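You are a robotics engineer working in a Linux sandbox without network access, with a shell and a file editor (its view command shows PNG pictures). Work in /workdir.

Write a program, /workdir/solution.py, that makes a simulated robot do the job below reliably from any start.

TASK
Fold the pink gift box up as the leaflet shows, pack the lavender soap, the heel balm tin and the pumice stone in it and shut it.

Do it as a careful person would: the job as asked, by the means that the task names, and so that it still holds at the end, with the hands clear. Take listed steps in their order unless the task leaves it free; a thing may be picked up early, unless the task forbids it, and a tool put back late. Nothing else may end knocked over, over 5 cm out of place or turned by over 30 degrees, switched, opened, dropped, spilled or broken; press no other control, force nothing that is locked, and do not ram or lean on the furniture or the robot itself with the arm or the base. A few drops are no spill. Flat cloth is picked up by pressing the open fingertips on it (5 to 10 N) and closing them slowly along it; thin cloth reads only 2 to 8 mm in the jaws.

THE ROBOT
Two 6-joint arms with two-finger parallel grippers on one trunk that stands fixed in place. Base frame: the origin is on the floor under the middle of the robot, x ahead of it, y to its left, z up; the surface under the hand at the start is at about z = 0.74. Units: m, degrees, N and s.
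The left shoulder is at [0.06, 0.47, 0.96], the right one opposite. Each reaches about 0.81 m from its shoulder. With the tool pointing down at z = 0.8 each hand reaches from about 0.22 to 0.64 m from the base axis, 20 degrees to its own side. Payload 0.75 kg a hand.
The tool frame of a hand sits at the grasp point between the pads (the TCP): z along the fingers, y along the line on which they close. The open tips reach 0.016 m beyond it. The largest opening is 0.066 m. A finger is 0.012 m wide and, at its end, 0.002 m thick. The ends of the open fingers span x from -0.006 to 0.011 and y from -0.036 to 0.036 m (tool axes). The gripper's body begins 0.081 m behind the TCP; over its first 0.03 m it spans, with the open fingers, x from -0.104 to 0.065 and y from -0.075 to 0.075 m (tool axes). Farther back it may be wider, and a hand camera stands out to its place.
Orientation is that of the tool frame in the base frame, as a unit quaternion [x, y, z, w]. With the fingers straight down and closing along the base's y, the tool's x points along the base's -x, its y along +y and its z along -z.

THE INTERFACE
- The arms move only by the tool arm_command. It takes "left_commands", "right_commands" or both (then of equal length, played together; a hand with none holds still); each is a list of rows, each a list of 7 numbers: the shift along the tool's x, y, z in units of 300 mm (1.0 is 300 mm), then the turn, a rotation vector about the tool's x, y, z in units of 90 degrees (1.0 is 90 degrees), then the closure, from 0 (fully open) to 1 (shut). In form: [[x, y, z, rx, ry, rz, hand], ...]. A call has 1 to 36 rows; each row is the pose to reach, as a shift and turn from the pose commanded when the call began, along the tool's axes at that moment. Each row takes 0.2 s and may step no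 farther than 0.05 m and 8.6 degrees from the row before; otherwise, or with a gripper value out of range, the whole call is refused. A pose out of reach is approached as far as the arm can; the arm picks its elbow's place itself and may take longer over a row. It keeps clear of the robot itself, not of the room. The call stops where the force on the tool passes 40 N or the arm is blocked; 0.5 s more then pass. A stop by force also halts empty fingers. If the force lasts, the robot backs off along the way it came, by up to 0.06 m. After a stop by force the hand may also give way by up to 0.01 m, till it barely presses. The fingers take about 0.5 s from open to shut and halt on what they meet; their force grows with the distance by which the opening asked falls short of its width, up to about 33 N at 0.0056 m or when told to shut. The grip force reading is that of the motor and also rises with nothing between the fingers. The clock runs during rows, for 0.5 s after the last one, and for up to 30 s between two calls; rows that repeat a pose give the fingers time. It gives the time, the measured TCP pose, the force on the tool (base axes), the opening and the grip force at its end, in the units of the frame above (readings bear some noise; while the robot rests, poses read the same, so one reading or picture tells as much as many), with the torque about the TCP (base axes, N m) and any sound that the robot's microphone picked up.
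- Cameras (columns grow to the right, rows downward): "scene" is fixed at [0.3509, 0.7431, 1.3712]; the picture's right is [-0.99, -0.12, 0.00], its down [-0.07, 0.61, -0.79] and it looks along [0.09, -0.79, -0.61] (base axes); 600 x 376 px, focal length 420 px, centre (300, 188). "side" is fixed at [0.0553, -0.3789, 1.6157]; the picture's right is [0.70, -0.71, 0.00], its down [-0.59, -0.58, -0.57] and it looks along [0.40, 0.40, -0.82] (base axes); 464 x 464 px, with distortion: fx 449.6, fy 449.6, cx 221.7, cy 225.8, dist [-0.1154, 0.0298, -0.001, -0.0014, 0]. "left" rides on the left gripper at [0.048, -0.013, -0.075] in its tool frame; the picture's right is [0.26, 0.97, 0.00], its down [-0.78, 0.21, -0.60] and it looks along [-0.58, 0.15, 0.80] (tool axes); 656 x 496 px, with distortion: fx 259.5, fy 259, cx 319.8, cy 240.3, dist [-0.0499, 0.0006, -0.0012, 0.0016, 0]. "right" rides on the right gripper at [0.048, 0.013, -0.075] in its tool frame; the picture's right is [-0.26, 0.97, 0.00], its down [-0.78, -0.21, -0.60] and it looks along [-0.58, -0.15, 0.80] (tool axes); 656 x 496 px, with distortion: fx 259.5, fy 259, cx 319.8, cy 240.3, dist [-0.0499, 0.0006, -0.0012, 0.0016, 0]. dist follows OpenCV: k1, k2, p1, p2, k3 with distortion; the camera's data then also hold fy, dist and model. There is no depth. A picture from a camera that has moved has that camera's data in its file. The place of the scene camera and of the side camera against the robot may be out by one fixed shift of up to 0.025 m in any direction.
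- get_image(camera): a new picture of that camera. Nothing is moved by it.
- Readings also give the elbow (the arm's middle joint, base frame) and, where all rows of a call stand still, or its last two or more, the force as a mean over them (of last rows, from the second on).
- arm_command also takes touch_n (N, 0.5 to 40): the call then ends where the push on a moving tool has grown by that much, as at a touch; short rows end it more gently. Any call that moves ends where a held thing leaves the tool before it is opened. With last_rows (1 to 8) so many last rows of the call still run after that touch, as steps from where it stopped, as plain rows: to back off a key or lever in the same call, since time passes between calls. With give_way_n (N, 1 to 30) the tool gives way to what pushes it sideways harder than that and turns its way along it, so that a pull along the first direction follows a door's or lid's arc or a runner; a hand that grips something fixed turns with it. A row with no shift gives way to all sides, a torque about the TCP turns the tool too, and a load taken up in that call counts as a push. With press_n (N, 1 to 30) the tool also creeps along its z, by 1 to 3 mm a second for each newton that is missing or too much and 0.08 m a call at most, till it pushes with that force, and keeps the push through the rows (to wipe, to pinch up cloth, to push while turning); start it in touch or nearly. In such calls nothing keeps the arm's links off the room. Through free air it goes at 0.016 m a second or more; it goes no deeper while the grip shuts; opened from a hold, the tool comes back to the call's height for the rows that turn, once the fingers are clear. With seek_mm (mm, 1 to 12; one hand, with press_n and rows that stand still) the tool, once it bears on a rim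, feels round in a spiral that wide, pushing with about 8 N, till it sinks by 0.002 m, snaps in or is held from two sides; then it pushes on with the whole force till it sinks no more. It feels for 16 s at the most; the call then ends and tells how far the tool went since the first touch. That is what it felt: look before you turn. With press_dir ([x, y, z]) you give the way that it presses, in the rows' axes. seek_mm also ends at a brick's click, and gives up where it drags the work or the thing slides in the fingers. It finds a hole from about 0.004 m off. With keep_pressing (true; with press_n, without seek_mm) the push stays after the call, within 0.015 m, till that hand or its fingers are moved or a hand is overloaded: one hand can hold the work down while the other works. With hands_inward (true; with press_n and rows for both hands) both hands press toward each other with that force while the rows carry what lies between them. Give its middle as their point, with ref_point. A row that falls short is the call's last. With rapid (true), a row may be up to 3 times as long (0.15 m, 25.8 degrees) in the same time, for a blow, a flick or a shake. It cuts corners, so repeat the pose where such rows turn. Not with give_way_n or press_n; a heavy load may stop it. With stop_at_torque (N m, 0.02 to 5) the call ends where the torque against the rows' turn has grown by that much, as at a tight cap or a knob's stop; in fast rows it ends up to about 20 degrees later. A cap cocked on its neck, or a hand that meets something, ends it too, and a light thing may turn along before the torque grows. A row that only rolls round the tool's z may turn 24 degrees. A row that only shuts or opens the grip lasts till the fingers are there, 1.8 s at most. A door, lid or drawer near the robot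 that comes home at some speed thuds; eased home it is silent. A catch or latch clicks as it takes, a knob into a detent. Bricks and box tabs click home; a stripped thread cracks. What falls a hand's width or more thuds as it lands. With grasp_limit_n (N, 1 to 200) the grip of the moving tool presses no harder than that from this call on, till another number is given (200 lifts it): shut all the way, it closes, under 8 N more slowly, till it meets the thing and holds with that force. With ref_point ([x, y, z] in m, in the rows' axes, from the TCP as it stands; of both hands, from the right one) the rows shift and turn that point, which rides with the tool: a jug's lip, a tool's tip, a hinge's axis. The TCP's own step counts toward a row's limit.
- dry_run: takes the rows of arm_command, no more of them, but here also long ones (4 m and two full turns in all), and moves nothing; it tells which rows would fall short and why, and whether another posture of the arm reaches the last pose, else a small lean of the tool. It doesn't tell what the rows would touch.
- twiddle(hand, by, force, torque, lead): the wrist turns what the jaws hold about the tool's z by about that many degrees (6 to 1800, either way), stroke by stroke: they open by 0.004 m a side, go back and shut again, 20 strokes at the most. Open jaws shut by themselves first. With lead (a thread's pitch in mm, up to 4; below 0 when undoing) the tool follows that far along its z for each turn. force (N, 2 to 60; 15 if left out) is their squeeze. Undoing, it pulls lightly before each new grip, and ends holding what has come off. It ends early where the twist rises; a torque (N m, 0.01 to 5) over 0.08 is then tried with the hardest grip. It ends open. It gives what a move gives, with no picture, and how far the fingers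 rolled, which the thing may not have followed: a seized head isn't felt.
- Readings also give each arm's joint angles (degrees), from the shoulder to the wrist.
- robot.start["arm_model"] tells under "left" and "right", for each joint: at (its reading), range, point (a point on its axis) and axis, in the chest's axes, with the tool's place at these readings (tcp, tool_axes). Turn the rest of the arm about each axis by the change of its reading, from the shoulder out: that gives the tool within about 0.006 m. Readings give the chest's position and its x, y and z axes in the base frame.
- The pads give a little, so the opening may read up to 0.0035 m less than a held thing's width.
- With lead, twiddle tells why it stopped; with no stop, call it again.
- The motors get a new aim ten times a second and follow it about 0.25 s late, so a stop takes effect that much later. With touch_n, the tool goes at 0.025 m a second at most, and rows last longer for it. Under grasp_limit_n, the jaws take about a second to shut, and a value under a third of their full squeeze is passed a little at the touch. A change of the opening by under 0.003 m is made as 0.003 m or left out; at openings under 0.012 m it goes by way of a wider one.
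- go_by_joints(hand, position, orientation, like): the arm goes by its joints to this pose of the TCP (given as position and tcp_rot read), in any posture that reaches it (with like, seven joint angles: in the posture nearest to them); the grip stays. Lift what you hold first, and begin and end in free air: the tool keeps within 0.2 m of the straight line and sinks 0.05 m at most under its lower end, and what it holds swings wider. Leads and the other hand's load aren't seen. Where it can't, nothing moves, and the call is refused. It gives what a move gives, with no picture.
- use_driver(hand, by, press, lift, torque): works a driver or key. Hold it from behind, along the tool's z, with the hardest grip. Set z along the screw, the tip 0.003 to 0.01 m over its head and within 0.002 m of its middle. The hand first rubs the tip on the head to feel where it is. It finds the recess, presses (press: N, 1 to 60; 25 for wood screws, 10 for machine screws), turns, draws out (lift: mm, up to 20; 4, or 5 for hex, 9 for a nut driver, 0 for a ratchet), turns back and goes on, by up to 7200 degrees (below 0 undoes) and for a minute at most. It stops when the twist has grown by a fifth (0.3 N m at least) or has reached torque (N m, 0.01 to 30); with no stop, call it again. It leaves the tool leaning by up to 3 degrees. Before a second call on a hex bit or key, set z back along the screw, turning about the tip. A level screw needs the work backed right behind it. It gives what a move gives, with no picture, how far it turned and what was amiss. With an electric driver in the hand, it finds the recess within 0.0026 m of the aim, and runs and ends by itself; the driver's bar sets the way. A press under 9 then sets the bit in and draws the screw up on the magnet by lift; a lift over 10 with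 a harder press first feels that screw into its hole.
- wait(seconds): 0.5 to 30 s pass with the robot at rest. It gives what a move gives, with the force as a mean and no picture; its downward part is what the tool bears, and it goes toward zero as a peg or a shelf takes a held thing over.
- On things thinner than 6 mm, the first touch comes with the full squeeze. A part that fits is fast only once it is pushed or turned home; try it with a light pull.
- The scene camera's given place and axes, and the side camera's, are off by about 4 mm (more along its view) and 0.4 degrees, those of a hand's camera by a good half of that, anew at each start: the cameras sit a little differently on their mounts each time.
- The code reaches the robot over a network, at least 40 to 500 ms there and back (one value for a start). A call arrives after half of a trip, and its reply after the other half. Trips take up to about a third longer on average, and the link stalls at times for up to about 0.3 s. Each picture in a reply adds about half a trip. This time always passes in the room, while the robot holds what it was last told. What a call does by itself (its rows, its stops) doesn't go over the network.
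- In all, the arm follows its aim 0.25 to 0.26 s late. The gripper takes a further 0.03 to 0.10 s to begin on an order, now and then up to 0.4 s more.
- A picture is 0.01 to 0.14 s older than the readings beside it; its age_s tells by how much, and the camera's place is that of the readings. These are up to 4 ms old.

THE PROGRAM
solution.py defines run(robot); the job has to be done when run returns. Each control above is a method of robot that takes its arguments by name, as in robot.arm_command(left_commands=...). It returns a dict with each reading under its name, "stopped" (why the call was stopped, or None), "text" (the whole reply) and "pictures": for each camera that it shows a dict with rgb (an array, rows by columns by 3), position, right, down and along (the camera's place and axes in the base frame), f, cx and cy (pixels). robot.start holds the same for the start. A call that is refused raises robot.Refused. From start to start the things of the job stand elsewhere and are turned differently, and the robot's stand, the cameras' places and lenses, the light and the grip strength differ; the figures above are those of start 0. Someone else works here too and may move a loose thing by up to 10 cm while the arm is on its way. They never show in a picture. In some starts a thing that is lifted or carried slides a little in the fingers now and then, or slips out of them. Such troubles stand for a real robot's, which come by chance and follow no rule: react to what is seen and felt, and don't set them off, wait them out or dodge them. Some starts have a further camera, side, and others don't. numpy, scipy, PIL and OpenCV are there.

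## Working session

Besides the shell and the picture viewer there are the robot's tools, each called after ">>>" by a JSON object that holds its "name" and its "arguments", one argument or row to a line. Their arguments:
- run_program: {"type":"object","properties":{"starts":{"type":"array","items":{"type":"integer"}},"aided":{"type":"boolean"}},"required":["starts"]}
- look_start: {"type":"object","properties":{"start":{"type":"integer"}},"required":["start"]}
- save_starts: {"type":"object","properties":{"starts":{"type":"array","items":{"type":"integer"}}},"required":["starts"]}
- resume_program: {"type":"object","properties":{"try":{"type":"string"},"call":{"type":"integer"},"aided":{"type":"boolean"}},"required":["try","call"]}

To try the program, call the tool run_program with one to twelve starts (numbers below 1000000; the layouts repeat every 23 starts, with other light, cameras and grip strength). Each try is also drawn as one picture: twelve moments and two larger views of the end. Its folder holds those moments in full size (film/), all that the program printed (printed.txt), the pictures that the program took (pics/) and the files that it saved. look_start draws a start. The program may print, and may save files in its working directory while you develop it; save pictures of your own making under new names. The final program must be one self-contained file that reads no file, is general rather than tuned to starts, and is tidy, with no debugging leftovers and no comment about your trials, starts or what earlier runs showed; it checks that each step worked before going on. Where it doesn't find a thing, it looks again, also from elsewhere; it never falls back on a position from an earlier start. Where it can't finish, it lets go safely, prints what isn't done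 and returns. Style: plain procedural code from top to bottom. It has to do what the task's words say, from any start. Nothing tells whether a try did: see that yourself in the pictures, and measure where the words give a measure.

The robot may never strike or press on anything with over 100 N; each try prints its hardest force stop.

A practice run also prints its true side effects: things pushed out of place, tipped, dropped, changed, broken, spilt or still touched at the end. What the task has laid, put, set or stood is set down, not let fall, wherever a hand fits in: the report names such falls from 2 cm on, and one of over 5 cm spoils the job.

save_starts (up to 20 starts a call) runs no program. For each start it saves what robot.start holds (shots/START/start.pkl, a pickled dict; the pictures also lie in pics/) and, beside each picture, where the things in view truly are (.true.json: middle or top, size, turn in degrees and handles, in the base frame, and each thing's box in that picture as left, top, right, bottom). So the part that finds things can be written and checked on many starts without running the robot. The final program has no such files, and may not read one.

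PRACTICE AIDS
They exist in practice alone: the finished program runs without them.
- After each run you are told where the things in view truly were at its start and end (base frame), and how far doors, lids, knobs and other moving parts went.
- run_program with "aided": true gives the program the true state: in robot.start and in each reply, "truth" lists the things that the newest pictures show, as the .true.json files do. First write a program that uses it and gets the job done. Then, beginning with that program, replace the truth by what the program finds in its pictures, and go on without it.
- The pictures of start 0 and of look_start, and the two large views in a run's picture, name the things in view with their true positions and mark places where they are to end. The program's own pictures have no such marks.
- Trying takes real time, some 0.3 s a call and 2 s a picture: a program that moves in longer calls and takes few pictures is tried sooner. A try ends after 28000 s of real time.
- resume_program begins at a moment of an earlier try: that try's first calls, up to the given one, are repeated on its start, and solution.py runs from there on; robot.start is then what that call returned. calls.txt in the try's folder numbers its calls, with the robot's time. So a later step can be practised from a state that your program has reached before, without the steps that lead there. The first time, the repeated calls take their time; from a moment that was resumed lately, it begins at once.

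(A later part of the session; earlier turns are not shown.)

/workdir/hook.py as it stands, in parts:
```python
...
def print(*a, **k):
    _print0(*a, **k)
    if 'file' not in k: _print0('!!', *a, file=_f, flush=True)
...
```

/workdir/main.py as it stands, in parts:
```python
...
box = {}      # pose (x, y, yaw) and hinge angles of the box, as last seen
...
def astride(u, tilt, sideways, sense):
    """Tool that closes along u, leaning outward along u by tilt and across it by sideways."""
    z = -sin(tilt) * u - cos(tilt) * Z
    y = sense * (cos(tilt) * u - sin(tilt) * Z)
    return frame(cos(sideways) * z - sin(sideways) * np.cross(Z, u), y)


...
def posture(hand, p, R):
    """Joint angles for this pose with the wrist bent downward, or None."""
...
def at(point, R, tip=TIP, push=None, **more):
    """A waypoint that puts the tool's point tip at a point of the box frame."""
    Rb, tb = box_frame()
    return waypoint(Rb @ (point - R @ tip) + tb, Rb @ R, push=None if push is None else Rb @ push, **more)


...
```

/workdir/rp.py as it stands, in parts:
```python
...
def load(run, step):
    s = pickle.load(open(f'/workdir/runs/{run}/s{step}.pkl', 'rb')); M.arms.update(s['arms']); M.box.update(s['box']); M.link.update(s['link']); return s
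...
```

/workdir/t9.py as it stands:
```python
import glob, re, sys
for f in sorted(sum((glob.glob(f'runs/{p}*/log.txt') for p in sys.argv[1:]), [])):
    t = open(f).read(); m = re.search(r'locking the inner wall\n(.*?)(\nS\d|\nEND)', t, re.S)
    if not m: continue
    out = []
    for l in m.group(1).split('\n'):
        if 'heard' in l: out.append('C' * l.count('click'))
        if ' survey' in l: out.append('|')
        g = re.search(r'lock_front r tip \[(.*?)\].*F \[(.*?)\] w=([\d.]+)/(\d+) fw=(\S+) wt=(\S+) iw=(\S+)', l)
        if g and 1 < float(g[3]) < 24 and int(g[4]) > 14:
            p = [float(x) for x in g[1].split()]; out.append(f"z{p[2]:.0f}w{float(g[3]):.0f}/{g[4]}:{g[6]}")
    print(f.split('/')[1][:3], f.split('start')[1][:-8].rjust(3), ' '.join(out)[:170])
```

```bash
cd /workdir && cat p3_ops.py
```

```text
# ---------------------------------------------------------------- holding and moving the box

def angle(name):
    return box['angles'][name]


def other(hand):
    return 'right' if hand == 'left' else 'left'


def pin(hand, x, y, R, force=12, z=3):
    """Presses the card down with shut fingertips."""
    spot, tip = np.array([x, y, z]), low_corner(R)
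    swing(**{hand: at(spot + 115 * Z, R, tip, grip=OPEN)})
    look_before_touching(hand)
    go(hand, at(spot + 70 * Z, R, tip, grip=0, rows=4), at(spot + 10 * Z, R, tip, step=15))
    settle(hand, 3, 1)
    go(hand, at(spot, R, tip, step=4), waypoint(push=-force * Z, rows=2))


def pinch(hand, point, R, gap=36, check=False):
    """Takes an upright wall between the fingertips."""
    swing(**{hand: at(point + 75 * Z, R, grip=gap)})
    if check:
        look_before_touching(hand)
    go(hand, at(point + 32 * Z, R), at(point, R, step=10))
    settle(hand, 2.5, 1)
    grasp(hand, 'card')


def unpinch(hand):
    go(hand, waypoint(grip=30, push=ZERO, rows=4), waypoint(by=30 * Z, step=10), waypoint(by=45 * Z))


def side_grip(tilt):
    """Tool over a side wall, leaning along it toward the front."""
    return frame(sin(tilt) * Y - cos(tilt) * Z, -X)


def poses_toward(goal):
    count = int(max(2, np.linalg.norm(goal[:2] - box['pose'][:2]) / 12, abs(goal[2] - box['pose'][2]) / 2.5))
    return np.linspace(box['pose'], goal, count + 1)[1:]


def drag_spot(hand, poses):
    """A spot of the blank that stays on the table and within this hand's reach through all poses, or None."""
    rows, best_row = (slice(60, 201, 10), 160) if hand == 'left' else (slice(-160, -79, 10), -100)
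    spots = np.dstack(np.mgrid[-70:71:10, rows]).reshape(-1, 2)
    places = np.array([on_table(spots, pose) for pose in poses])
    reach = np.linalg.norm(places - shoulder(hand)[:2], axis=2)
    fit = (from_edge(places) > 20) & (places[..., 0] > 290) & (reach < 635)
    cost = np.hypot(places[0, :, 0] - 390, 2 * (spots[:, 1] - best_row)) + np.where(fit.all(0), 0, np.inf)
    return np.r_[spots[cost.argmin()], 3] if fit.all(0).any() else None


def drag(goal):
    """Slides the blank under two fingertips, one near each end, as far toward goal as they can go along."""
    poses, yaw = [box['pose'], *poses_toward(goal)], box['pose'][2]
    while any(drag_spot(hand, poses) is None for hand in HANDS):
        poses.pop()
        if len(poses) < 2:
            raise Trouble('the blank is out of reach')
    spots = {hand: drag_spot(hand, poses) for hand in HANDS}
    leans = {'left': lean(14, 120 - yaw, 180 - yaw), 'right': lean(22, -120 - yaw, 180 - yaw)}

    def on_spot(hand, height, **more):
        return at(spots[hand] + height * Z, leans[hand], low_corner(leans[hand]), **more)

    swing(**{hand: on_spot(hand, 115, grip=OPEN) for hand in HANDS})
    look_before_touching(*HANDS)
    move({hand: [on_spot(hand, 70, grip=0, rows=4), on_spot(hand, 10, step=15), on_spot(hand, 0, step=4),
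                 waypoint(push=-7 * Z, rows=2)] for hand in HANDS})

    def pull(by):
        return waypoint(by=by, push=-7 * Z + 4.5 * by / (np.linalg.norm(by) + 1), step=40)

    def shortfall(hand):
        p, R = tool(hand)
        return (places[hand][-1] - p - R @ low_corner(leans[hand])) * [1, 1, 0]

    places = {hand: [np.r_[on_table(spots[hand][:2], pose), 0] for pose in poses] for hand in HANDS}
    box['pose'] = poses[-1]
    move({hand: [pull(by) for by in np.diff(places[hand], axis=0)] for hand in HANDS})
    for _ in range(2):
        if max(np.linalg.norm(shortfall(hand)) for hand in HANDS) > 4:
            move({hand: [waypoint(by=shortfall(hand), rows=2)] for hand in HANDS})
    move({hand: [waypoint(by=(tool(hand)[0] - aimed(hand)[0]) * [1, 1, 0], push=-7 * Z, rows=2)] for hand in HANDS})
    lift(*HANDS)


def slide(goal):
    """Slides the box by its near side."""
    point, R = np.array([-91.5, -10, 32]), side_grip(25)
    pinch('right', point, R, check=True)
    way = []
    for box['pose'] in poses_toward(goal):
        way.append(at(point + Z, R))
    go('right', *way)
    settle('right')
    unpinch('right')


def supported(place, spot):
    """A place for the box, shifted until this spot of it rests on the table."""
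    shifted = [np.array(place) + shift * heading(55) for shift in range(0, 81, 2)]
    return next((pose for pose in shifted if from_edge(on_table(spot, pose)) > 20), shifted[-1])


def bring(goal, exactly=False):
    """Puts the box where both hands can work on it."""
    for slack in (0.6 if exactly else 1, 1, 1.2, 1.4, 1.6, 1.8, 2):
        if (np.abs(box['pose'] - goal) < np.array([9, 13, 4]) * slack).all():
            return
        (slide if angle('near side') > 50 else drag)(goal)
        survey()
    raise Trouble('the box does not stay where it is put')


# ---------------------------------------------------------------- folding

def rest_angle(bent_to):
    """The angle to which a crease springs back."""
    return np.interp(bent_to, [11, 80, 170], [0, 40, 101])


def tip_blank(top=52):
    """Starts the far side's crease: pins that side and lifts the blank's near edge with one fingertip."""
    hand, u, length, thrust = 'right', -X, 231, 8
    hinge, R = np.array([91.5, -30, 1.5]), astride(-X, 8, 18, 1)
    tip, down = low_corner(R, OPEN / 2), -sin(13) * u - cos(13) * Z
    pin('left', 103, 40, lean(17, 90, 90), 14)
    look(hand)
    outside = hinge + (length + 4) * u
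    swing(right=at(outside + 100 * Z, R, tip, grip=OPEN))
    go(hand, at(outside + 40 * Z, R, tip), at(outside + 6 * Z, R, tip, step=10))
    settle(hand)
    go(hand, at(outside - 2 * Z, R, tip, push=-Z, step=3))
    # Unload the joints' friction upward, then push against the edge by the shoulder's swivel alone.
    relax(hand)
    J = forward(hand, arms[hand]['aim'])[2]
    arms[hand]['lag'] = 0.5 * softness(hand, arms[hand]['aim'])[1] * np.tanh(np.linalg.solve(J, np.r_[Z, ZERO]) * 2000)
    swivel = J[:3, 0] / np.linalg.norm(J[:3, 0])
    go(hand, waypoint(), waypoint(push=4 * swivel * np.sign(swivel[0]), rows=3))
    arms[hand]['aim'] = joints(hand) + arms[hand]['offset']
    start = fingertip(hand, tip)

    def arc(a, force):
        e, n = raised(u, a)
        point = start + ((start - hinge) @ u) * (e - u) + np.interp(a, [12, 40], [0, 12]) * down
        return at(point, R, tip, push=-force * e + min(1, a / 10) * n, step=16)

    go(hand, arc(0, thrust), waypoint(),
       *[arc(a, np.interp(a, [20, 45], [thrust, 3])) for a in (1, 2.5, *np.linspace(5, top, 14))],
       waypoint(rows=8), *[arc(a, 0) for a in np.linspace(top, 15, 9)])
    lift('left')
    go(hand, *[arc(a, 0) for a in (11, 7, 3)], at(outside + 10 * u + 10 * Z, R, tip, push=ZERO, step=8),
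       waypoint(by=90 * Z))
    box['angles']['far side'] = rest_angle(top)


def rock(name, holder, spot, point, R, top, goal, give=None):
    """Starts a crease: one hand pins the flap, the other takes a side wall and tips the box over the crease.
    give holds the angles by which creases between the flap and the floor bend along."""
    hand, rest = other(holder), rest_angle(top)

    def tipped(a, give=None):
        Rp, tp = panel_poses({name: a, **{k: v * min(1, a / 14) for k, v in (give or {}).items()}})[name]
        return at(Rp.T @ (point - tp), Rp.T @ R, step=20)

    pin(holder, *spot, 14)
    look(hand)
    pinch(hand, point, R)
    go(hand, *[tipped(a, give) for a in np.linspace(0, top, 11)[1:]], waypoint(rows=8),
       *[tipped(a) for a in np.linspace(top - 5, rest, 5)])
    box['angles'][name] = rest
    lift(holder, by=110)
    box['pose'] = goal
    go(hand, *[tipped(a) for a in np.linspace(0.7 * rest, 0, 5)])
    unpinch(hand)


def overfold(name, hand, spot, along, length, tilt, sideways, sense, top):
    """Gets a fingertip under a started flap and bends it over to top, from where it springs back."""
    _, hinge, u, _ = PANELS[name]
    hinge, R = hinge + along * np.abs(np.cross(Z, u)), astride(u, tilt, sideways, sense)
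    down, first = -sin(tilt + 5) * u - cos(tilt + 5) * Z, max(12, angle(name) - 5)

    def arc(a, inward=0.0, press=0.0, step=8):
        e, n = raised(u, a)
        grip = np.interp(a, [60, 110], [OPEN, 22])
        reach = (length - 11) * e if a > 85 - tilt else length * e + min(12, 0.75 * length * sin(a)) * down
        return at(hinge + reach - 1.5 * n, R, low_corner(R, sense * grip / 2), grip=grip,
                  push=press * n - inward * e, step=step)

    def reached():
        d = fingertip(hand, low_corner(R, sense * opening(hand) / 2)) - hinge
        return (np.degrees(np.arctan2(d[2], d @ u) + 1.5 / np.hypot(d[2], d @ u)) + 90) % 360 - 90

    pin(other(hand), *spot)
    look(hand)
    beside = dict(arc(first), by=box_frame()[0] @ (10 * u))
    swing(**{hand: dict(beside, p=beside['p'] + beside['by'] + 95 * Z)})
    go(hand, dict(beside, by=beside['by'] + 20 * Z, step=25), beside)
    settle(hand)
    middle = max(first, 70)
    go(hand, *[arc(a, np.interp(a, [35, 70], [5, 0]), np.interp(a, [first, first + 20], [0, 3]), 5)
               for a in np.linspace(first, middle, 8)],
       *[arc(a, press=3) for a in np.linspace(middle + 10, top, 8)])
    extra = 0
    for _ in range(3):
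        if top - reached() > 5:
            extra += min(top - 2 - reached(), 8)
            go(hand, arc(top + extra, press=3))
    call('wait', seconds=6)
    if reached() > top - 14:
        link['done'].add(name)
    box['angles'][name] = rest_angle(reached())
    box['angles'].update({ear: min(0, 2 * (141 - reached())) for ear in HINGES if PANELS[ear][0] == name})
    go(hand, *[arc(a, step=10) for a in np.linspace(top - 10, 75, 6)],
       at(hinge + 0.35 * length * u + 90 * Z, R, low_corner(R, sense * OPEN / 2), grip=OPEN))
    lift(other(hand), by=110)


def fold_ear(hand, name, top=148):
    """Pinches an ear of an upright side and turns it inward about its crease."""
    sx, sy = np.sign(PANELS[name][1][:2])

    def grip_at(a, z=33, **more):
        d = np.array([-sx * sin(a), sy * cos(a), 0])
        return at(np.array([sx * 91.5, sy * 73.3, z]) + 36 * d, frame(-Z, np.cross(-Z, sx * d)), **more)

    first = max(angle(name), -15)    # the wrist rolls no farther; the closing fingers bring the ear along
    swing(**{hand: grip_at(first, 110, grip=48)})
    go(hand, grip_at(first, 62), grip_at(first, step=10))
    settle(hand, 2.5, 1)
    grasp(hand, name)
    for a0, a1 in ((first, 80), (80, top)):
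        go(hand, *[grip_at(a) for a in np.linspace(a0, a1, 15)[1:]])
        box['angles'][name] = rest_angle(a1)
    call('wait', seconds=4)
    if opening(hand) < 0.8:
        raise Trouble(f'the {name} slipped')
    go(hand, *[grip_at(a) for a in np.linspace(top, 86, 11)[1:]], waypoint(grip=30, rows=4),
       grip_at(86, 62, step=10), grip_at(86, 110))
    box['angles'][name] = 86
    link['done'].add(name)


def fold_ears(hand, end, spot):
    """Folds in both ears at one end while the other hand holds the box down."""
    pin(other(hand), *spot, 8)
    look(hand)
    for side in ('far', 'near'):
        if f'{side} {end} ear' not in link['done']:
            fold_ear(hand, f'{side} {end} ear')
    lift(other(hand))


def on_inner_wall(wall, roll, r):
    """A point of the inner wall's outer face, r from its crease, and that wall's direction and normal."""
    e, n = raised(-Y, wall + roll)
    top = np.array([0, -76.5, 1.5]) + 48.2 * raised(-Y, wall)[0] + 6.7 * raised(-Y, wall + min(0.85 * roll, 90))[0]
    return top + r * e - 1.5 * n, e, n


def raise_front():
    """Gets a fingertip under the started front wall and pushes it up against the ears."""
    hand, R = 'right', astride(-Y, 24, 6, -1)
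    tip = low_corner(R, -OPEN / 2)

    def under(wall, roll, inward, press, depth):
        point, e, n = on_inner_wall(wall, roll, 46)
        return at(point + depth * R[:, 2], R, tip, push=press * n - inward * e, step=6)

    def behind(wall, roll, press, grip):
        point, _, n = on_inner_wall(wall, roll, 33)
        return at(point, R, low_corner(R, -grip / 2), grip=grip, push=press * n, step=8)

    pin('left', 0, 25, lean(32, 95, -95))
    look(hand, bent=['front wall', 'wall top'])
    first = np.clip(angle('front wall') - 8, 5, 25)
    beside = on_inner_wall(first, 0, 46)[0] + 9 * R[:, 2] - 14 * Y
    swing(right=at(beside + 90 * Z, R, tip, grip=OPEN))
    go(hand, at(beside + 20 * Z, R, tip), at(beside, R, tip, step=8))
    settle(hand)
    go(hand, under(first, 0, 2, 0, 9), under(first + 8, 10, 3, 1, 11), under(35, 15, 2, 2, 13),
       under(45, 15, 0, 2.5, 14), behind(60, 15, 2.5, 66), behind(75, 15, 2.5, 60), behind(88, 15, 3, 45),
       behind(90, 25, 4, 35), behind(90, 45, 4, 30))
    call('wait', seconds=2)
    go(hand, behind(90, 25, 2, 35), behind(80, 15, 0, 45), behind(60, 10, 0, 66), behind(45, 5, 0, 66),
       at(np.array([0, -175, 75]), R, tip), waypoint(by=55 * Z))
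    box['angles'].update({'front wall': 50, 'wall top': 18, 'inner wall': 2})
    lift('left')


def lock_front():
    """Rolls the inner wall over the ears between both fingers and squeezes its tabs into their slots."""
    hand = 'right'

    def behind(wall, roll, press, grip=0, tilt=30, r=33, **more):
        point, _, n = on_inner_wall(wall, roll, r)
        return at(point, astride(-Y, tilt, 6, -1), np.array([5.5, grip / 2 + 2, 16]), grip=grip, push=press * n, **more)

    def outer_finger(y, z, tilt, gap, press=0, **more):
        return at(np.array([0, y, z]), astride(-Y, tilt, 6, -1), np.array([5.5, -gap / 2, 16]),
                  push=-press * Z, **{'grip': gap, **more})

    def between(roll, z, press, r):
        dy, dz = on_inner_wall(90, roll, r)[0][1:] - [-78, z]
        return outer_finger(-78, z, np.degrees(np.arctan2(dz, dy)), np.hypot(dy, dz), press, step=4, rows=2)

    pin('left', 0, 58, lean(36, 95, -95))
    look(hand)
    if 'rolled' not in link['done']:
        swing(right=outer_finger(-175, 130, 30, 0))
        go(hand, waypoint(by=-65 * Z), *[behind(wall, roll, press, step=8) for wall, roll, press in
                                         ((40, 5, 0), (60, 10, 1.5), (75, 15, 2), (88, 25, 3))])
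        go(hand, behind(90, 50, 3, 0, 22, step=5), behind(90, 68, 3, 0, 10, step=5), behind(90, 68, 3, 0, 10, 27),
           behind(90, 68, 3, 58, 10, 26, rows=9), behind(90, 70, 3, 58, 28, 28, step=5))
    else:
        swing(right=outer_finger(-130, 110, 35, OPEN))
        go(hand, outer_finger(-130, 28, 35, OPEN, step=12), outer_finger(-100, 32, 35, 64, step=6),
           outer_finger(-78, 38, 32, 58, step=6))
    link['done'].add('rolled')
    box['angles'].update({'front wall': 52, 'wall top': 45, 'inner wall': 55})
    # Pressed close to its crease the wall top bends first; farther out, the inner wall follows.
    go(hand, between(75, 40, 3, 33), between(80, 42, 4, 22), between(88, 42, 7, 11))
    go(hand, between(112, 38, 12, 11), waypoint(rows=6))
    go(hand, between(110, 32, 5, 22), between(115, 23, 4, 35))
    go(hand, between(135, 19, 3, 35), between(148, 17, 2, 38))
    clicks = link['clicks']
< truncated lines 332-360 >
...views_of_table():
    yield picture('right')
    yield picture('left')
    for viewpoint in (('right', 300, -330), ('right', 470, -160), ('left', 460, 130), ('left', 330, 520),
                      ('right', 520, -330), ('right', 360, -50)):
        yield look_down(*viewpoint)
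    yield picture('scene')


def locate(name):
    """Looks for a gift from one place after another."""
    for pic in views_of_table():
        place = find_gifts(pic).get(name)
        if place is not None:
            return place
    raise Trouble(f'the {name} is not in sight')


def nearer_hand(place):
    return min(HANDS, key=lambda hand: np.linalg.norm(shoulder(hand)[:2] - place[:2]))


def reach_down(hand, point, R):
    """The tool's pose with the fingertips at point, leaning from R toward the shoulder as far as need be."""
    toward = np.degrees(np.arctan2(*(shoulder(hand) - point)[1::-1]))
    for tilt in range(0, 53, 2):
        leaning = turn(heading(toward + 90), tilt) @ R
        p = point + max(30 * abs(leaning[2, 1]) - 7, 0) * Z - leaning @ TIP
        if all(posture(hand, p + z * Z - 15 * heading(toward), leaning) is not None for z in (0, 90)):
            return p, leaning
    raise Trouble(f'the {hand} hand cannot reach {np.round(point)}')


def grasp_of(hand, name, place):
    """The tool's pose for taking a gift across its width."""
    x, y, long_side = place
    if name == 'heel balm tin':    # it is round, so the hand may turn as suits it
        closing = heading(90 + np.degrees(np.arctan2(max(y, 0), x)))
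    else:
        closing = heading((long_side + 125) % 180 - 35)
    return reach_down(hand, np.array([x, y, TABLE + 8]), frame(-Z, closing))


def hover_over(hand, name, place):
    """Brings a hand over a gift, and follows the gift if it has been moved. Gives its place."""
    for _ in range(3):
        p, R = grasp_of(hand, name, place)
        swing(**{hand: waypoint(p + 90 * Z, R, grip=OPEN)})
        go(hand, waypoint(by=-40 * Z))
        settle(hand, 2.5, 1)
        expected, place = place, find_gifts(picture(hand)).get(name)
        if place is None:
            break
        if np.linalg.norm(place[:2] - expected[:2]) < 12:
            return place
    raise Trouble(f'the {name} is not where it was seen')


def draw_near(hand, place):
    """Slides a gift toward the shoulder under the shut fingertips. Gives its new place."""
    ends = place[:2] + np.array([70 * heading(a)[:2] for a in range(0, 360, 10)])
    end = min(ends, key=lambda end: np.linalg.norm(end - shoulder(hand)[:2]) - 5 * min(from_edge(end), 50))
    top = np.r_[place[:2], TABLE + 24]
    p, R = reach_down(hand, top, frame(-Z, np.cross(Z, top - shoulder(hand))))
    swing(**{hand: waypoint(p + 50 * Z, R, grip=0)})
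    go(hand, waypoint(p + 12 * Z, step=12))
    settle(hand)
    go(hand, waypoint(p, step=4), waypoint(push=-5 * Z, rows=2), waypoint(by=np.r_[end - place[:2], 0], step=8))
    lift(hand, by=70)
    return np.r_[end, place[2]]


def carry(hand, name, place, goal, closing):
    """Takes a gift from its place and sets it down at goal, with its width along closing."""
    width = GIFTS[name]['size'][0]
    park(other(hand))
    place = hover_over(hand, name, place)
    p, R = grasp_of(hand, name, place)
    if abs(R[2, 1]) > sin(GIFTS[name]['slant']) or R[2, 2] > -cos(41):
        p, R = grasp_of(hand, name, hover_over(hand, name, draw_near(hand, place)))
    pitch = np.clip(np.degrees(np.arctan2(R[2, 0], -R[2, 2])), -27, 27)
    p_goal, R_goal = reach_down(hand, goal + ((p + R @ TIP)[2] - TABLE) * Z, frame(-Z, closing) @ turn(Y, pitch))
    go(hand, waypoint(p + 30 * Z, R, step=12))
    settle(hand)
    go(hand, waypoint(p, step=8))
    settle(hand, 2.5, 1)
    try:
        grasp(hand, name, width - 1, 5)
        go(hand, waypoint(by=25 * Z, step=10), waypoint(by=45 * Z, step=15))
        if max(p[1], p_goal[1]) > box['pose'][1] + 200:    # the way leads over the lid
            swing(**{hand: waypoint((p + p_goal) / 2 + 150 * Z, R_goal)})
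        swing(**{hand: waypoint(p_goal + 72 * Z, R_goal)})
        look_before_touching(other(hand))
        go(hand, waypoint(p_goal + 52 * Z))
        settle(hand)
        go(hand, waypoint(p_goal + 10 * Z, step=8), waypoint(p_goal - Z, push=-Z, step=4))
    except Trouble:
        if abs(opening(hand) - width) < 6:
            lift(hand, by=max((p - aimed(hand)[0])[2] + 75, 0))
            swing(**{hand: waypoint(p + 70 * Z, R)})
            go(hand, waypoint(p, step=8))
        go(hand, waypoint(grip=OPEN, rows=4))
        raise
    go(hand, waypoint(p_goal, grip=width + 7, push=ZERO, rows=4), waypoint(by=50 * Z, step=10),
       waypoint(by=40 * Z, grip=OPEN))


def in_the_way(places):
    """Whether gifts at these places (x, y) lie where the box is folded."""
    return (places[..., 0] < 630) & (places[..., 1] > -200) & (places[..., 1] < 490)


def set_aside(name):
    """Moves a gift to the nearest bare spot of the table that is out of the way."""
    place = locate(name)
    hand = nearer_hand(place)
    middle = np.array([300, 550] if hand == 'left' else [560, -230])
    bare = [from_above(pic, pic['teal'], 4, TABLE) for pic in (look_down(hand, *middle - [x, 0]) for x in (-20, 50))]
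    room = 4 * cv2.distanceTransform(np.uint8(np.max(bare, axis=0) > 0.5), cv2.DIST_L2, 5)
    spots = grid(4)[(room > 55) & ~in_the_way(grid(4) - [20, 20 * np.sign(middle[1])]) & (grid(4)[..., 0] > 302)]
    if not len(spots):
        raise Trouble(f'there is no room for the {name}')
    spot = spots[np.linalg.norm(spots - shoulder(hand)[:2], axis=1).argmin()]
    carry(hand, name, place, np.r_[spot, TABLE], np.cross(Z, np.r_[spot, 0]))


def packing_place():
    return supported((380, -40, 0), GIFTS['heel balm tin']['spot'])


def pack(name):
    """Lays a gift at its spot in the box and checks that it hides the floor there."""
    place, spot = locate(name), on_table(GIFTS[name]['spot'], box['pose'])
    if np.linalg.norm(place[:2] - spot) > 15:
        hand = nearer_hand(place)
        carry(hand, name, place, np.r_[spot, TABLE + 3], heading(box['pose'][2] + 90))
        pic = picture(hand)
        if from_above(pic, pic['pink'], 2, TABLE + 22)[np.linalg.norm(grid(2) - spot, axis=2) < 13].mean() > 0.4:
            raise Trouble(f'the {name} does not lie at its spot')
    link['done'].add(name)


# ---------------------------------------------------------------- shutting

def on_lid(wall, lid, r):
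    """A point of the lid's outer face, r from its crease, and the lid's direction and normal."""
    e, n = raised(Y, wall + lid)
    return np.array([0, 76.5, 1.5]) + 48 * raised(Y, wall)[0] + r * e - 1.5 * n, e, n


def behind_lid(wall, lid, press, r=112, tilt=40, step=8):
    """Waypoint at which the left fingertips push on the lid."""
    point, e, n = on_lid(wall, lid, r)
    return at(point, lean(tilt, 90, 90), np.array([10, 0, 16]), grip=0, push=press * (n + 0.3 * e), step=step)


def lid_swing():
    """0 with the lid flat on the table, 180 with it shut."""
    return angle('back wall') + angle('lid')


def raise_lid():
    """The left hand gets behind the lid and swings it up; while it lies low, the right one holds the box."""
    low = lid_swing() < 75
    if low:
        bring(packing_place())
        pinch('right', np.array([-91.5, -10, 42]), side_grip(50), check=True)
        go('right', waypoint(push=-8 * Z, rows=2))
        look('left', bent=['back wall', 'lid'])
    ajar, start = np.clip(angle('lid'), 0, 50), lid_swing()
    sweep = [behind_lid(min(90, total - max(a, ajar)), max(a, ajar), press, r, tilt, 12)
             for total, a, press, r, tilt in ((20, 0, 1, 108, 60), (37, 2, 1.5, 108, 60), (54, 4, 1.5, 108, 60),
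                                              (68, 6, 1.5, 109, 56), (83, 8, 2, 110, 52), (98, 10, 2, 111, 48),
                                              (110, 20, 2.5, 112, 44), (122, 32, 2.5, 112, 40))
             if total > min(start - 15, 121)]
    behind = dict(sweep[0], p=sweep[0]['p'] + box_frame()[0] @ (68 * Y - 25 * Z * (start < 35)), push=ZERO)
    swing(left=dict(behind, p=behind['p'] + 80 * Z))
    go('left', dict(behind, step=20), waypoint(by=box_frame()[0] @ (-60 * Y), step=10), *sweep)
    if low:
        back = -aimed('right')[1][:, 2]
        go('right', waypoint(grip=24, push=ZERO, rows=4), waypoint(by=50 * back, step=12), waypoint(by=60 * back))
    box['angles'].update({'back wall': 70, 'lid': 55})


def shut():
    """The left hand lowers the lid while the right one tucks the flap in."""
    R = lean(52, -90, 90)

    def on_flap(y, z, press=0, step=6):
        return at(np.array([0, y, z]), R, np.array([10, 0, 16]), grip=0, push=press * Y, step=step, rows=2)

    raise_lid()
    swing(right=on_flap(-190, 150))
    go('left', behind_lid(90, 45, 2.5), behind_lid(90, 62, 2.5))
    go('right', on_flap(-89, 112, step=15))
    settle('right')
    go('right', on_flap(-74, 96), on_flap(-66, 90, 2), on_flap(-62, 87, 2))
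    move({'left': [behind_lid(90, 72, 1.5, step=5)], 'right': [on_flap(-66, 63, 3)]})
    box['angles'].update({'back wall': 86, 'lid': 80, 'flap': 90})
    # Once the flap stands on the wall, the left fingertips keep the box from sliding away from the right ones.
    for depth in range(-63, -30, 4):
        lid = np.interp(depth, [-63, -55, -30], [73.5, 75.5, 76.5])
        move({'left': [behind_lid(90, lid, 3, step=3)], 'right': [on_flap(depth, 63, 3, 2)]})
        if lid > 75 and (tool('left')[0] - aimed('left')[0])[2] < 1:
            break
    go('right', on_flap(-70, 66), on_flap(-85, 80), on_flap(-100, 90))
    go('left', behind_lid(90, 81, 3, step=4))
    if (tool('left')[0] - aimed('left')[0])[2] > 8:
        raise Trouble('the flap does not go in')
    box['angles'].update({'back wall': 88, 'lid': 90})
    go('right', on_flap(-140, 120, step=20))
    go('left', behind_lid(90, 85, 5), behind_lid(90, 90, 6), waypoint(push=-10 * Z, rows=4))
    call('wait', seconds=10)
    link['done'].add('lid')
    lift('left')


# ---------------------------------------------------------------- the job

def achieve(what, place, hinges, done, action, *arguments):
    """Does one step at its place on the table, looks at the result and tries again if need be."""
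    for attempt in range(5):
        try:
            if place is not None:
                bring(np.array(place, float), exactly=attempt > 0)
            action(*arguments)
        except Trouble as trouble:
            print(f'{what}: {trouble}')
            back_off()
        survey(hinges)
        if done():
            return
    raise Stuck(what)


def start_crease(name, place, holder, spot, point, tilt, top, goal, give=None):
    achieve(f'starting the crease of the {name}', place, [name], lambda: angle(name) > 7,
            rock, name, holder, spot, np.array(point), side_grip(tilt), top, np.array(goal, float), give)


def stand_up(name, place, hand, spot, approach, top):
    achieve(f'folding the {name}', place, [name], lambda: name in link['done'] and angle(name) > rest_angle(top) - 22,
            overfold, name, hand, spot, *approach, top)


def get_ready():
    for hand in HANDS:
        jump(hand, lookout(hand))
    for _ in range(3):
        try:
            return calibrate()
        except Trouble as trouble:
            print(f'Looking again: {trouble}')
    raise Stuck('finding the flat box')


def make_room():
    for name in GIFTS:
        if in_the_way(locate(name)[:2]):
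            achieve(f'setting the {name} aside', None, [], lambda: not in_the_way(locate(name)[:2]), set_aside, name)


def fold_sides():
    achieve('starting the crease of the far side', (405, 40, 0), ['far side'], lambda: angle('far side') > 7, tip_blank)
    stand_up('far side', (405, 40, 0), 'left', (-35, -15, lean(22, -113, 99), 10), (22, 48, 8, 28, -1), 150)
    start_crease('near side', (402, 36, 0), 'left', (-102, 58, lean(18, 76, 40)), (91.5, -40, 28), 25, 46, (404, 10, 0))
    stand_up('near side', (406, 10, 0), 'right', (40, 14, lean(22, 85, -130), 10), (-20, 48, 8, 24, 1), 150)


def fold_all_ears():
    for hand, end, place, spot in (('left', 'back', (402, 10, 0), (55, -105, lean(22, -100, 100))),
                                   ('right', 'front', (382, 0, 0), (0, 135, lean(22, 100, -100)))):
        ears = {f'far {end} ear', f'near {end} ear'}
        achieve(f'folding the {end} ears in', place, sorted(ears), lambda: ears <= link['done'],
                fold_ears, hand, end, spot)


def fold_front():
    first, place = supported((384, 4, 0), (0, -88)), supported((388, 26, 0), (0, -80))
    hinges = ['front wall', 'wall top', 'inner wall']
    start_crease('front wall', first, 'right', (0, -88, lean(26, -65, 166)), (-91.5, 18, 30), -35, 46, place)
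    achieve('raising the front wall', place, hinges, lambda: angle('front wall') > 35, raise_front)
    achieve('locking the inner wall', place, hinges, lambda: link['clicks'] and angle('front wall') > 80, lock_front)
    box['locked'] = hinges + ['near side', 'far side', 'near front ear', 'far front ear']
    box['angles'].update(dict.fromkeys(box['locked'], 90))


def fold_lid():
    give = {'lid': 3, 'back wall': 1}
    start_crease('far wing', (405, -58, 0), 'left', (98, 200, lean(15, 90, -90)),
                 (-91.5, 40, 28), 30, 42, (407, -58, 0), give)
    start_crease('near wing', (405, -58, 0), 'left', (-98, 200, lean(15, 110, -90)),
                 (91.5, 20, 28), 22, 42, (390, -68, 0), give)
    start_crease('flap', (390, -68, 0), 'left', (0, 278, lean(15, 90, -90)),
                 (-91.5, -25, 30), 50, 38, (405, -68, 0), {'lid': 8, 'back wall': 5})
    spot = (18, 152, lean(33, -118, 180), 12)
    stand_up('near wing', (405, -68, 0), 'left', spot, (35, 40, 12, -6, -1), 160)
    stand_up('far wing', (405, -68, 0), 'left', spot, (32, 40, 10, 22, -1), 160)
    stand_up('flap', (405, -68, 0), 'left', (-3, 187, lean(35, -119, 198), 14), (35, 40.3, 24, -3, 1), 119)
    start_crease('back wall', (405, -68, 0), 'left', (0, 90, lean(22, 90, -90)),
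                 (-91.5, -30, 30), 50, 55, packing_place())


def pack_gifts():
    for name in GIFTS:
        achieve(f'packing the {name}', packing_place(), [], lambda: name in link['done'], pack, name)


def shut_lid():
    achieve('shutting the lid', None, ['back wall', 'lid'], lambda: 'lid' in link['done'] and lid_swing() > 173, shut)


def run(robot):
    connect(robot)
    steps = [(get_ready, 'finding the box'), (make_room, 'making room'), (fold_sides, 'folding the sides'),
             (fold_all_ears, 'folding the ears'), (fold_front, 'folding the front wall'), (fold_lid, 'folding the lid'),
             (pack_gifts, 'packing the gifts'), (shut_lid, 'shutting the box')]
    for k, (step, _) in enumerate(steps):
        try:
            step()
        except (Trouble, Stuck) as reason:
            back_off()
            print(f'Stopped at: {reason}. Not done: ' + ', '.join(name for _, name in steps[k:]))
            return
    print('The box is folded, packed and shut.')
```

```bash
cd /workdir && sed -n 328,362p p3_ops.py; echo ------; sed -n '/^GIFTS/,$p' p2_vision.py; echo -----; cat mk; cat hook.py
```

```text
    go(hand, between(112, 38, 12, 11), waypoint(rows=6))
    go(hand, between(110, 32, 5, 22), between(115, 23, 4, 35))
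    go(hand, between(135, 19, 3, 35), between(148, 17, 2, 38))
    clicks = link['clicks']
    go(hand, outer_finger(-79, 7, 0, opening(hand) + 6, rows=3), outer_finger(-78, 7, -2, 18, grip=0, rows=4))
    if opening(hand) < 4:
        link['done'].discard('rolled')
        raise Trouble('the inner wall has sprung back')
    for tilt, press in ((-2, 10), (-7, 16), (-10, 20), (0, 20), (-10, 20), (2, 20), (-13, 20)):
        if opening(hand) > 11:
            go(hand, outer_finger(-78, 12, 6, 12, grip=0, rows=3))
        if link['clicks'] < clicks + 2:
            go(hand, outer_finger(-78, 8, tilt, 9, press, grip=0, rows=4))
    go(hand, outer_finger(-78, 10, 0, 9, grip=0, rows=3), outer_finger(-88, 10, 0, 30, rows=4),
       waypoint(by=65 * Z, step=15))
    if link['clicks'] > clicks:
        box['angles'].update(dict.fromkeys(['front wall', 'wall top', 'inner wall'], 90))
        go(hand, outer_finger(-72, 62, 5, 0, rows=5))
        settle(hand, 1.5)
        go(hand, outer_finger(-72, 52, 5, 0, step=4), waypoint(push=-20 * Z, rows=6), waypoint(rows=4),
           waypoint(push=ZERO))
    lift(*HANDS)


# ---------------------------------------------------------------- packing

def look_down(hand, x, y):
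    """A picture from over this place, with the other hand out of the way."""
    swing(**{hand: dict(lookout(hand), p=np.array([x, y, TABLE + 230])), other(hand): lookout(other(hand))})
    return picture(hand)


def views_of_table():
    yield picture('right')
    yield picture('left')
------
GIFTS = {'heel balm tin': dict(size=(50, 50), spot=(-44, -18), slant=22),
         'pumice stone': dict(size=(41, 62), spot=(37, -19), slant=15),
         'lavender soap': dict(size=(46, 72), spot=(0, 35), slant=18)}


def find_gifts(pic):
    """name: (x, y, heading of the long side) of each gift that lies in full view in a picture."""
    cell = 2
    on_box = cv2.dilate(silhouette(pic['pink'].shape, project(pic, outline(present_shape())[0])), np.ones((9, 9))) > 0
    unlettered = cv2.morphologyEx(np.uint8(pic['green']), cv2.MORPH_CLOSE, np.ones((11, 11))) > 0
    other = ~(pic['teal'] | pic['pink'] | pic['dark']) | unlettered | pic['purple']
    footprints = np.minimum(*(from_above(pic, other, cell, TABLE + height) for height in (7, 20))) > 0.5
    green, purple, ground = (from_above(pic, layer, cell, TABLE + 16) > 0.5 for layer in
                             (pic['green'], pic['purple'], pic['teal'] | (pic['pink'] | pic['dark']) & on_box))
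    disc = cv2.getStructuringElement(cv2.MORPH_ELLIPSE, (5, 5))
    parted = cv2.morphologyEx(np.uint8(footprints), cv2.MORPH_OPEN, disc)
    joined = cv2.morphologyEx(parted, cv2.MORPH_CLOSE, disc)
    contours = [cv2.findContours(blobs, cv2.RETR_LIST, cv2.CHAIN_APPROX_NONE)[0] for blobs in (parted, joined)]
    gifts = {}
    for contour in (*contours[0], *contours[1]):
        if not 1100 < -cv2.contourArea(contour, oriented=True) * cell ** 2 < 5000:
            continue
        blob = cv2.fillConvexPoly(np.zeros_like(parted), cv2.convexHull(contour), 1)
        ring = cv2.dilate(blob, disc, iterations=4) > cv2.dilate(blob, disc, iterations=2)
        places = grid(cell)[blob > 0]
        axes = np.linalg.eigh(np.cov(places.T))[1]
        name = ('heel balm tin' if green[blob > 0].mean() > 0.3 else
                'lavender soap' if purple[blob > 0].mean() > 0.2 else 'pumice stone')
        misfit = np.abs(np.ptp(places @ axes, axis=0) - GIFTS[name]['size']).max()
        if ground[ring].mean() > 0.5 and misfit < gifts.get(name, (11,))[0]:
            gifts[name] = (misfit, np.r_[places.mean(0), np.degrees(np.arctan2(axes[1, 1], axes[0, 1]))])
    return {name: pose for name, (_, pose) in gifts.items()}


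-----
#!/bin/bash
# ./mk [LAST] [RESUME] [VERBOSE] [ONCE]
cd /workdir; cat p1_base.py p2_vision.py p3_ops.py > main.py; python3 -m py_compile main.py
(cat main.py; echo; echo "LAST, RESUME, VERBOSE, ONCE = ${1:-99}, ${2:-None}, ${3:-[]}, ${4:-0}"; cat hook.py) > solution.py; python3 -m py_compile solution.py


# ================================================================ development hook
import pickle, time, sys, traceback
np.set_printoptions(linewidth=200, suppress=True, precision=1)
_D = dict(T={}, n=0, step=0, pics=0, looks=[], t0=time.time())
_f = open('log.txt', 'w')
def _log(*a): print(*a, file=_f, flush=True)
def _tn(n): return {'flap': 'lid flap'}.get(n, n.replace('near', 'left').replace('far', 'right').replace('wing', 'lid wing'))
def _sn(n): return ''.join(w[0] for w in n.split()) if ' ' in n else n
def _tpose():
    T = _D['T']
    if 'pink gift box' not in T: return None
    b = T['pink gift box']; return np.array([b['centre'][0] * 1000, b['centre'][1] * 1000, b['yaw']])
def _tang(*names): return ' '.join(f"{_sn(n)}={_D['T'][_tn(n)]['now']:.0f}" for n in names if _tn(n) in _D['T'])
def _caller(): return '/'.join([f.name for f in traceback.extract_stack() if not f.name.startswith(('_', '<')) and f.name not in ('go', 'move', 'call', 'run', 'achieve', 'start_crease', 'stand_up', 'look', 'look_before_touching')][-2:])
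_call0, _look0, _achieve0, _picture0, _refine0, _solve0, _gifts0, _move0 = call, look, achieve, picture, refine, solve_calibration, find_gifts, move
def _call(name, **k):
    _D['n'] += 1; rep = _call0(name, **k)
    for t in rep.get('truth', []) or []: _D['T'][t['name'].replace('pink gift box ', '')] = t
    if rep.get('stopped'): _log('   STOP', _D['n'], _caller(), rep['stopped'][:110])
    for l in rep['text'].split('\n'):
        if 'heard' in l or 'short' in l: _log('   TXT', _D['n'], _caller(), l[:150])
    if name == 'wait' and _D.get('hinges'): _log('   held', _tang(*_D['hinges']))
    return rep
def _move(ways, **k):
    if 'SPLIT' in VERBOSE and _caller().endswith('lock_front') and len(ways) == 1 and len(ways['right']) > 1:
        for w in ways['right']: _move({'right': [w]}); _call0('get_image', camera='right'); _call0('get_image', camera='left')
        return
    _move0(ways, **k); c = _caller()
    for h in ways:
        e = tool(h)[0] - aimed(h)[0]; F = np.array(link['readings'][h + '_ft_force'])
        _D.setdefault('hist', []).append((h, arms[h]['aim'] - arms[h]['offset'], arms[h]['command'], joints(h), F, arms[h]['push'], arms[h]['lag']))
        if any(v in c for v in VERBOSE): _log('     .', _D['n'], c, h[0], 'tip', fingertip(h), 'err', e, 'F', F, f"w={opening(h):.1f}/{link['readings'][h + '_finger_force']:.0f}", _tang(*_D.get('hinges', [])), _tpose())
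def _picture(camera):
    pic = _picture0(camera); _D['pics'] += 1; _D.setdefault('recent', []).append((_D['pics'], camera, pic['R'], pic['t'])); return pic
def _refine(*a, **k):
    r = _refine0(*a, **k); _D['fit'] = r[1:]; return r
def _look(*hands, bent=()):
    _D['recent'] = []; before = present_shape(); ok = False
    try: _look0(*hands, bent=bent); ok = True
    finally:
        tp, T = _tpose(), _D['T']; truth = {n: T[_tn(n)]['now'] for n in HINGES if _tn(n) in T}
        _D['looks'].append(dict(pics=_D['recent'], before=before, bent=list(bent), after=present_shape(), pose=tp, angles=truth, where=_caller(), ok=ok))
        e = 0 * box['pose'] if tp is None else box['pose'] - tp
        odd = ' '.join(f'{_sn(n)}={angle(n):.0f}' + (f'({truth[n]:.0f})' if n in truth else '') for n in HINGES if n in bent or abs(angle(n) - truth.get(n, angle(n))) > 6)
        if len(hands) == 2 or not ok or np.abs(e).max() > 2.2 or _D['fit'][1] < 0.85:
            _log(f"  {len(_D['looks']) - 1} {_caller().split('/')[-1]}{'' if ok else ' FAILED'}", box['pose'], 'err', e, f"{_D['fit'][0]}/{_D['fit'][1]:.2f}", odd)
def _solve(views, mounts):
    w = _solve0(views, mounts)
    _D['cal'] = f"calib {np.array(w)} err {None if _tpose() is None else box['pose'] - _tpose()} " + ' '.join(f"{np.degrees(arms[h]['offset'])}{arms[h]['mount'][:3]}" for h in HANDS); return w
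def _gifts(pic):
    g = _gifts0(pic); T = _D['T']
    _log('   gifts', _D['pics'], pic['camera'], *[f"{n[:4]} {p - np.r_[np.array(T[n]['centre'][:2]) * 1000, p[2] - (p[2] - T[n]['yaw'] + 90) % 180 + 90] if n in T else p}" for n, p in g.items()]); return g
def _dump():
    pickle.dump(dict(looks=_D['looks'], hist=_D.get('hist'), views=_D.get('views'), arms=arms), open('looks.pkl', 'wb'))
class _End(BaseException): pass
def _achieve(what, place, hinges, *a):
    _D['step'] += 1
    if RESUME and _D['step'] < RESUME[1]: return
    if RESUME and _D['step'] == RESUME[1]:
        s = pickle.load(open(f'/workdir/runs/{RESUME[0]}/s{RESUME[1]}.pkl', 'rb')); arms.update(s['arms']); box.update(s['box']); link.update(s['link']); _D.update(n=s['n'], T=s['T'])
        if len(RESUME) > 2:    # state of the arms from another try; the robot stands at the lookouts
            s = pickle.load(open(f'/workdir/runs/{RESUME[2]}/s{RESUME[3]}.pkl', 'rb')); arms.update(s['arms']); link.update(scene=s['link']['scene'], table=s['link']['table'])
            for h in HANDS: jump(h, lookout(h))
            survey()
    if _D['step'] > LAST: raise _End
    if 'cal' in _D: _log(_D.pop('cal'))
    pickle.dump(dict(arms=arms, box=box, link={k: v for k, v in link.items() if k != 'robot'}, n=_D['n'], T=_D['T']), open(f"s{_D['step']}.pkl", 'wb')); _dump()
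    _log(f"S{_D['step']} call {_D['n']} t={link['readings']['time_s']:.0f} real={time.time() - _D['t0']:.0f} {what}"); _D['hinges'] = hinges + (['near side', 'far side', 'near front ear', 'far front ear'] if 'lock' in what else ['flap', 'near wing', 'far wing'] if 'shut' in what else [])
    if ONCE: a = (lambda done=a[0]: done() or (_ for _ in ()).throw(_End), *a[1:])
    _achieve0(what, place, hinges, *a)
call, look, achieve, picture, refine, solve_calibration, find_gifts, move = _call, _look, _achieve, _picture, _refine, _solve, _gifts, _move
_print0, _run0 = print, run
def print(*a, **k):
    _print0(*a, **k)
    if 'file' not in k: _print0('!!', *a, file=_f, flush=True)
def run(robot):
    global get_ready, make_room
    if RESUME: get_ready = lambda: (box.update(angles={}, locked=[]), link.update(table=pickle.load(open(f'/workdir/runs/{RESUME[0]}/s{RESUME[1]}.pkl', 'rb'))['link']['table']))
    if RESUME: make_room = lambda: _D.update(step=sum(' aside' in l for l in open(f'/workdir/runs/{RESUME[0]}/log.txt') if l[0] == 'S'))
    for t in robot.start.get('truth', []) or []: _D['T'][t['name'].replace('pink gift box ', '')] = t
    _log('clock', time.strftime('%H:%M:%S'))
    try: _run0(robot)
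    except _End: pass
    except Exception: _log(traceback.format_exc())
    _dump(); _log(f"END t={link['readings']['time_s']:.0f} real={time.time() - _D['t0']:.0f}", _tang(*HINGES), *[f"{n[:4]} {in_box(np.array(_D['T'][n]['centre']) * 1000)}" for n in GIFTS if n in _D['T'] and 'pose' in box])
```

```bash
cd /workdir && ls; cat rp.py; cat off3.py; cat t7.py
```

```text
L
S
T
__pycache__
ca.py
cb.py
cc.py
draw.py
ed.py
fs.py
fs2.py
hook.py
hs.py
kin.py
lib2.py
log.txt
main.py
mk
model.py
mont.py
o21.txt
o3.txt
o6.txt
off.py
off2.py
off3.py
old
ops.py
opt.py
opt2.py
p1_base.py
p2_vision.py
p3_ops.py
pics
rp.py
runs
shots
solution.py
start0
t2.py
t3.py
t4.py
t5.py
t6.py
t7.py
t8.py
t9.py
tg.py
tg2.py
tmpl.py
top.py
tv.py
v
vis0.py
"""replay saved pictures through main.picture()"""
import pickle, json, glob, cv2, numpy as np, main as M
from scipy.spatial.transform import Rotation
np.set_printoptions(linewidth=200, suppress=True, precision=1)
_s = pickle.load(open(sorted(glob.glob('/workdir/shots/*/start.pkl'))[0], 'rb'))
SEAT = {}
for h in M.HANDS:
    sh = _s['pictures'][h]; R = Rotation.from_matrix(np.column_stack([sh['right'], sh['down'], sh['along']])).as_matrix()
    R0 = Rotation.from_quat(_s[h + '_tcp_rot']).as_matrix(); p0 = np.array(_s[h + '_position']) * 1000
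    SEAT[h] = (R0.T @ R, R0.T @ (np.array(sh['position']) * 1000 - p0))
Q = []
def load(run, step):
    s = pickle.load(open(f'/workdir/runs/{run}/s{step}.pkl', 'rb')); M.arms.update(s['arms']); M.box.update(s['box']); M.link.update(s['link']); return s
def fake(name, camera):
    f = Q.pop(0); assert camera in f, (camera, f)
    sh = json.load(open(f[:-4] + '.json')); sh['rgb'] = cv2.imread(f)[..., ::-1]
    if camera in M.HANDS:
        R = Rotation.from_matrix(np.column_stack([sh['right'], sh['down'], sh['along']])).as_matrix()
        R0 = R @ SEAT[camera][0].T; p0 = np.array(sh['position']) * 1000 - R0 @ SEAT[camera][1]
        q = M.posture(camera, p0, R0)
        M.link['readings'] = dict(M.link['readings'], **{camera + '_position': p0 / 1000, camera + '_tcp_rot': Rotation.from_matrix(R0).as_quat(), camera + '_joint angles': np.insert(np.degrees(q), 2, 0)})
    return dict(pictures={camera: sh})
M.call = fake
def queue(run, *ns):
    Q[:] = [glob.glob(f'/workdir/runs/{run}/pics/{n:03d}_*.png')[0] for n in ns]
def pic(run, n):
    queue(run, n); return M.picture(Q[0].split('_')[-1][:-4])
def rgb(run, n):
    f = glob.glob(f'/workdir/runs/{run}/pics/{n:03d}_*.png')[0]; sh = json.load(open(f[:-4] + '.json')); F = sh['f']
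    return cv2.undistort(cv2.imread(f), np.array([[F, 0, sh['cx']], [0, sh.get('fy', F), sh['cy']], [0, 0, 1]]), np.array(sh.get('dist', [0.] * 5)), None, np.array([[F, 0, sh['cx']], [0, F, sh['cy']], [0, 0, 1.]]))
def overlay(run, n, shape, z=2):
    p = pic(run, n); im = cv2.resize(rgb(run, n), None, fx=z, fy=z, interpolation=cv2.INTER_CUBIC); uv = (M.project(p, M.outline(shape)[0]) + .5) * z
    for k in range(len(M.PANELS)): cv2.polylines(im, [np.int32(uv[M.SAMPLE_PANEL == k])], True, (255, 0, 0), 1)
    return im
def short(): return f"{M.box['pose']} " + ' '.join(f"{''.join(w[0] for w in n.split())}={a:.0f}" for n, a in M.box['angles'].items() if abs(a) > 2)
"reach sweep over the corners of the placing tolerance"
import off2,sys,itertools,io,contextlib
import main as M, numpy as np
off2.metrics=lambda Q,card=None:{}; off2.cardpts=lambda:None
import importlib
k=float(sys.argv[2])
for c in itertools.product((-1,1),repeat=3):
    saved=dict(vars(M)); d=np.array(c)*[9,13,4]*k
    M.bring=lambda goal:M.box.update(pose=np.array(goal)+d)
    out=io.StringIO()
    ach=M.achieve
    def once(what,place,hinges,done,action,*a):
        try:
            if place is not None: M.bring(place)
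            action(*a)
        except M.Trouble as t: print('XX',what,t); M.back_off()
        M.survey(hinges)
    M.achieve=once
    with contextlib.redirect_stdout(out): off2.offline(int(sys.argv[1]))
    vars(M).update(saved)
    print(d,*[l for l in out.getvalue().split('\n') if l.startswith(('XX','Stop','Back','step','turn'))],sep='\n   ',flush=True)
from rp import *
import inspect
src = inspect.getsource(M.find_gifts).replace("        if ground[ring]", "        if 'soap' in name: print('    ', name, places.mean(0), np.ptp(places @ axes, axis=0), len(places) * 4, round(ground[ring].mean(), 2), round(purple[blob > 0].mean(), 2))\n        if ground[ring]")
exec(src, vars(M))
s = load('047_start14', 19); print(s['link'].keys())
for n in (486,490,504,505,507,509,513,520,523,525,530):
    print(n); M.find_gifts(pic('059_start152', n))
```

```bash
cd /workdir && mkdir -p old/v5 && cp p1_base.py p2_vision.py p3_ops.py main.py old/v5/ && cat > t10.py <<'EOF'
from rp import *
s = load('053_start118', 12)
Y = M.Y
for pose in ((388,26,0),(397,39,0),(399,42,0),(408,55,0),(408,55,4),(408,55,-4),(415,65,0)):
    M.box['pose'] = np.array(pose, float); out = []
    for tilt in (0,-2,-7,-10,-13):
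        ok = None
        for sw in range(6, 40, 2):
            w = M.at(np.array([0,-78,8]), M.astride(-Y, tilt, sw, -1), np.array([5.5,-4.5,16]))
            if M.posture('right', w['p'] + 4*Y, w['R']) is not None: ok = sw; break
        out.append(ok)
    print(pose, out)
EOF
python3 t10.py; python3 t9.py 2>/dev/null | tail -30; cat runs/059_start159/printed.txt | head -20
```

```text
(388, 26, 0) [6, 6, 6, 6, 6]
(397, 39, 0) [6, 6, 6, None, None]
(399, 42, 0) [6, 6, 6, None, None]
(408, 55, 0) [6, 6, None, None, None]
(408, 55, 4) [6, None, None, None, None]
(408, 55, -4) [6, 6, None, None, None]
(415, 65, 0) [None, None, None, None, None]
locking the inner wall: the right hand cannot reach [406. -33. 762.]
locking the inner wall: the right hand cannot reach [408. -38. 762.]
locking the inner wall: the right hand cannot reach [410. -39. 762.]
locking the inner wall: the right hand cannot reach [406. -31. 762.]
Backing off: the right hand cannot reach [412. -26. 890.]
The box is folded, packed and shut.
```

```bash
cd /workdir && sed -i 's/range(6, 40, 2)/range(6, -30, -2)/' t10.py && python3 t10.py; cat t9.py; grep -n "" runs/059_start159/calls.txt | grep -i click | head
```

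```text
(388, 26, 0) [6, 6, 6, 6, 6]
(397, 39, 0) [6, 6, 6, 4, 0]
(399, 42, 0) [6, 6, 6, 2, -2]
(408, 55, 0) [6, 6, 0, -4, -10]
(408, 55, 4) [6, 4, -2, -6, -10]
(408, 55, -4) [6, 6, 0, -4, -10]
(415, 65, 0) [4, 0, -6, -10, -16]
import glob, re, sys
for f in sorted(sum((glob.glob(f'runs/{p}*/log.txt') for p in sys.argv[1:]), [])):
    t = open(f).read(); m = re.search(r'locking the inner wall\n(.*?)(\nS\d|\nEND)', t, re.S)
    if not m: continue
    out = []
    for l in m.group(1).split('\n'):
        if 'heard' in l: out.append('C' * l.count('click'))
        if ' survey' in l: out.append('|')
        g = re.search(r'lock_front r tip \[(.*?)\].*F \[(.*?)\] w=([\d.]+)/(\d+) fw=(\S+) wt=(\S+) iw=(\S+)', l)
        if g and 1 < float(g[3]) < 24 and int(g[4]) > 14:
            p = [float(x) for x in g[1].split()]; out.append(f"z{p[2]:.0f}w{float(g[3]):.0f}/{g[4]}:{g[6]}")
    print(f.split('/')[1][:3], f.split('start')[1][:-8].rjust(3), ' '.join(out)[:170])
```

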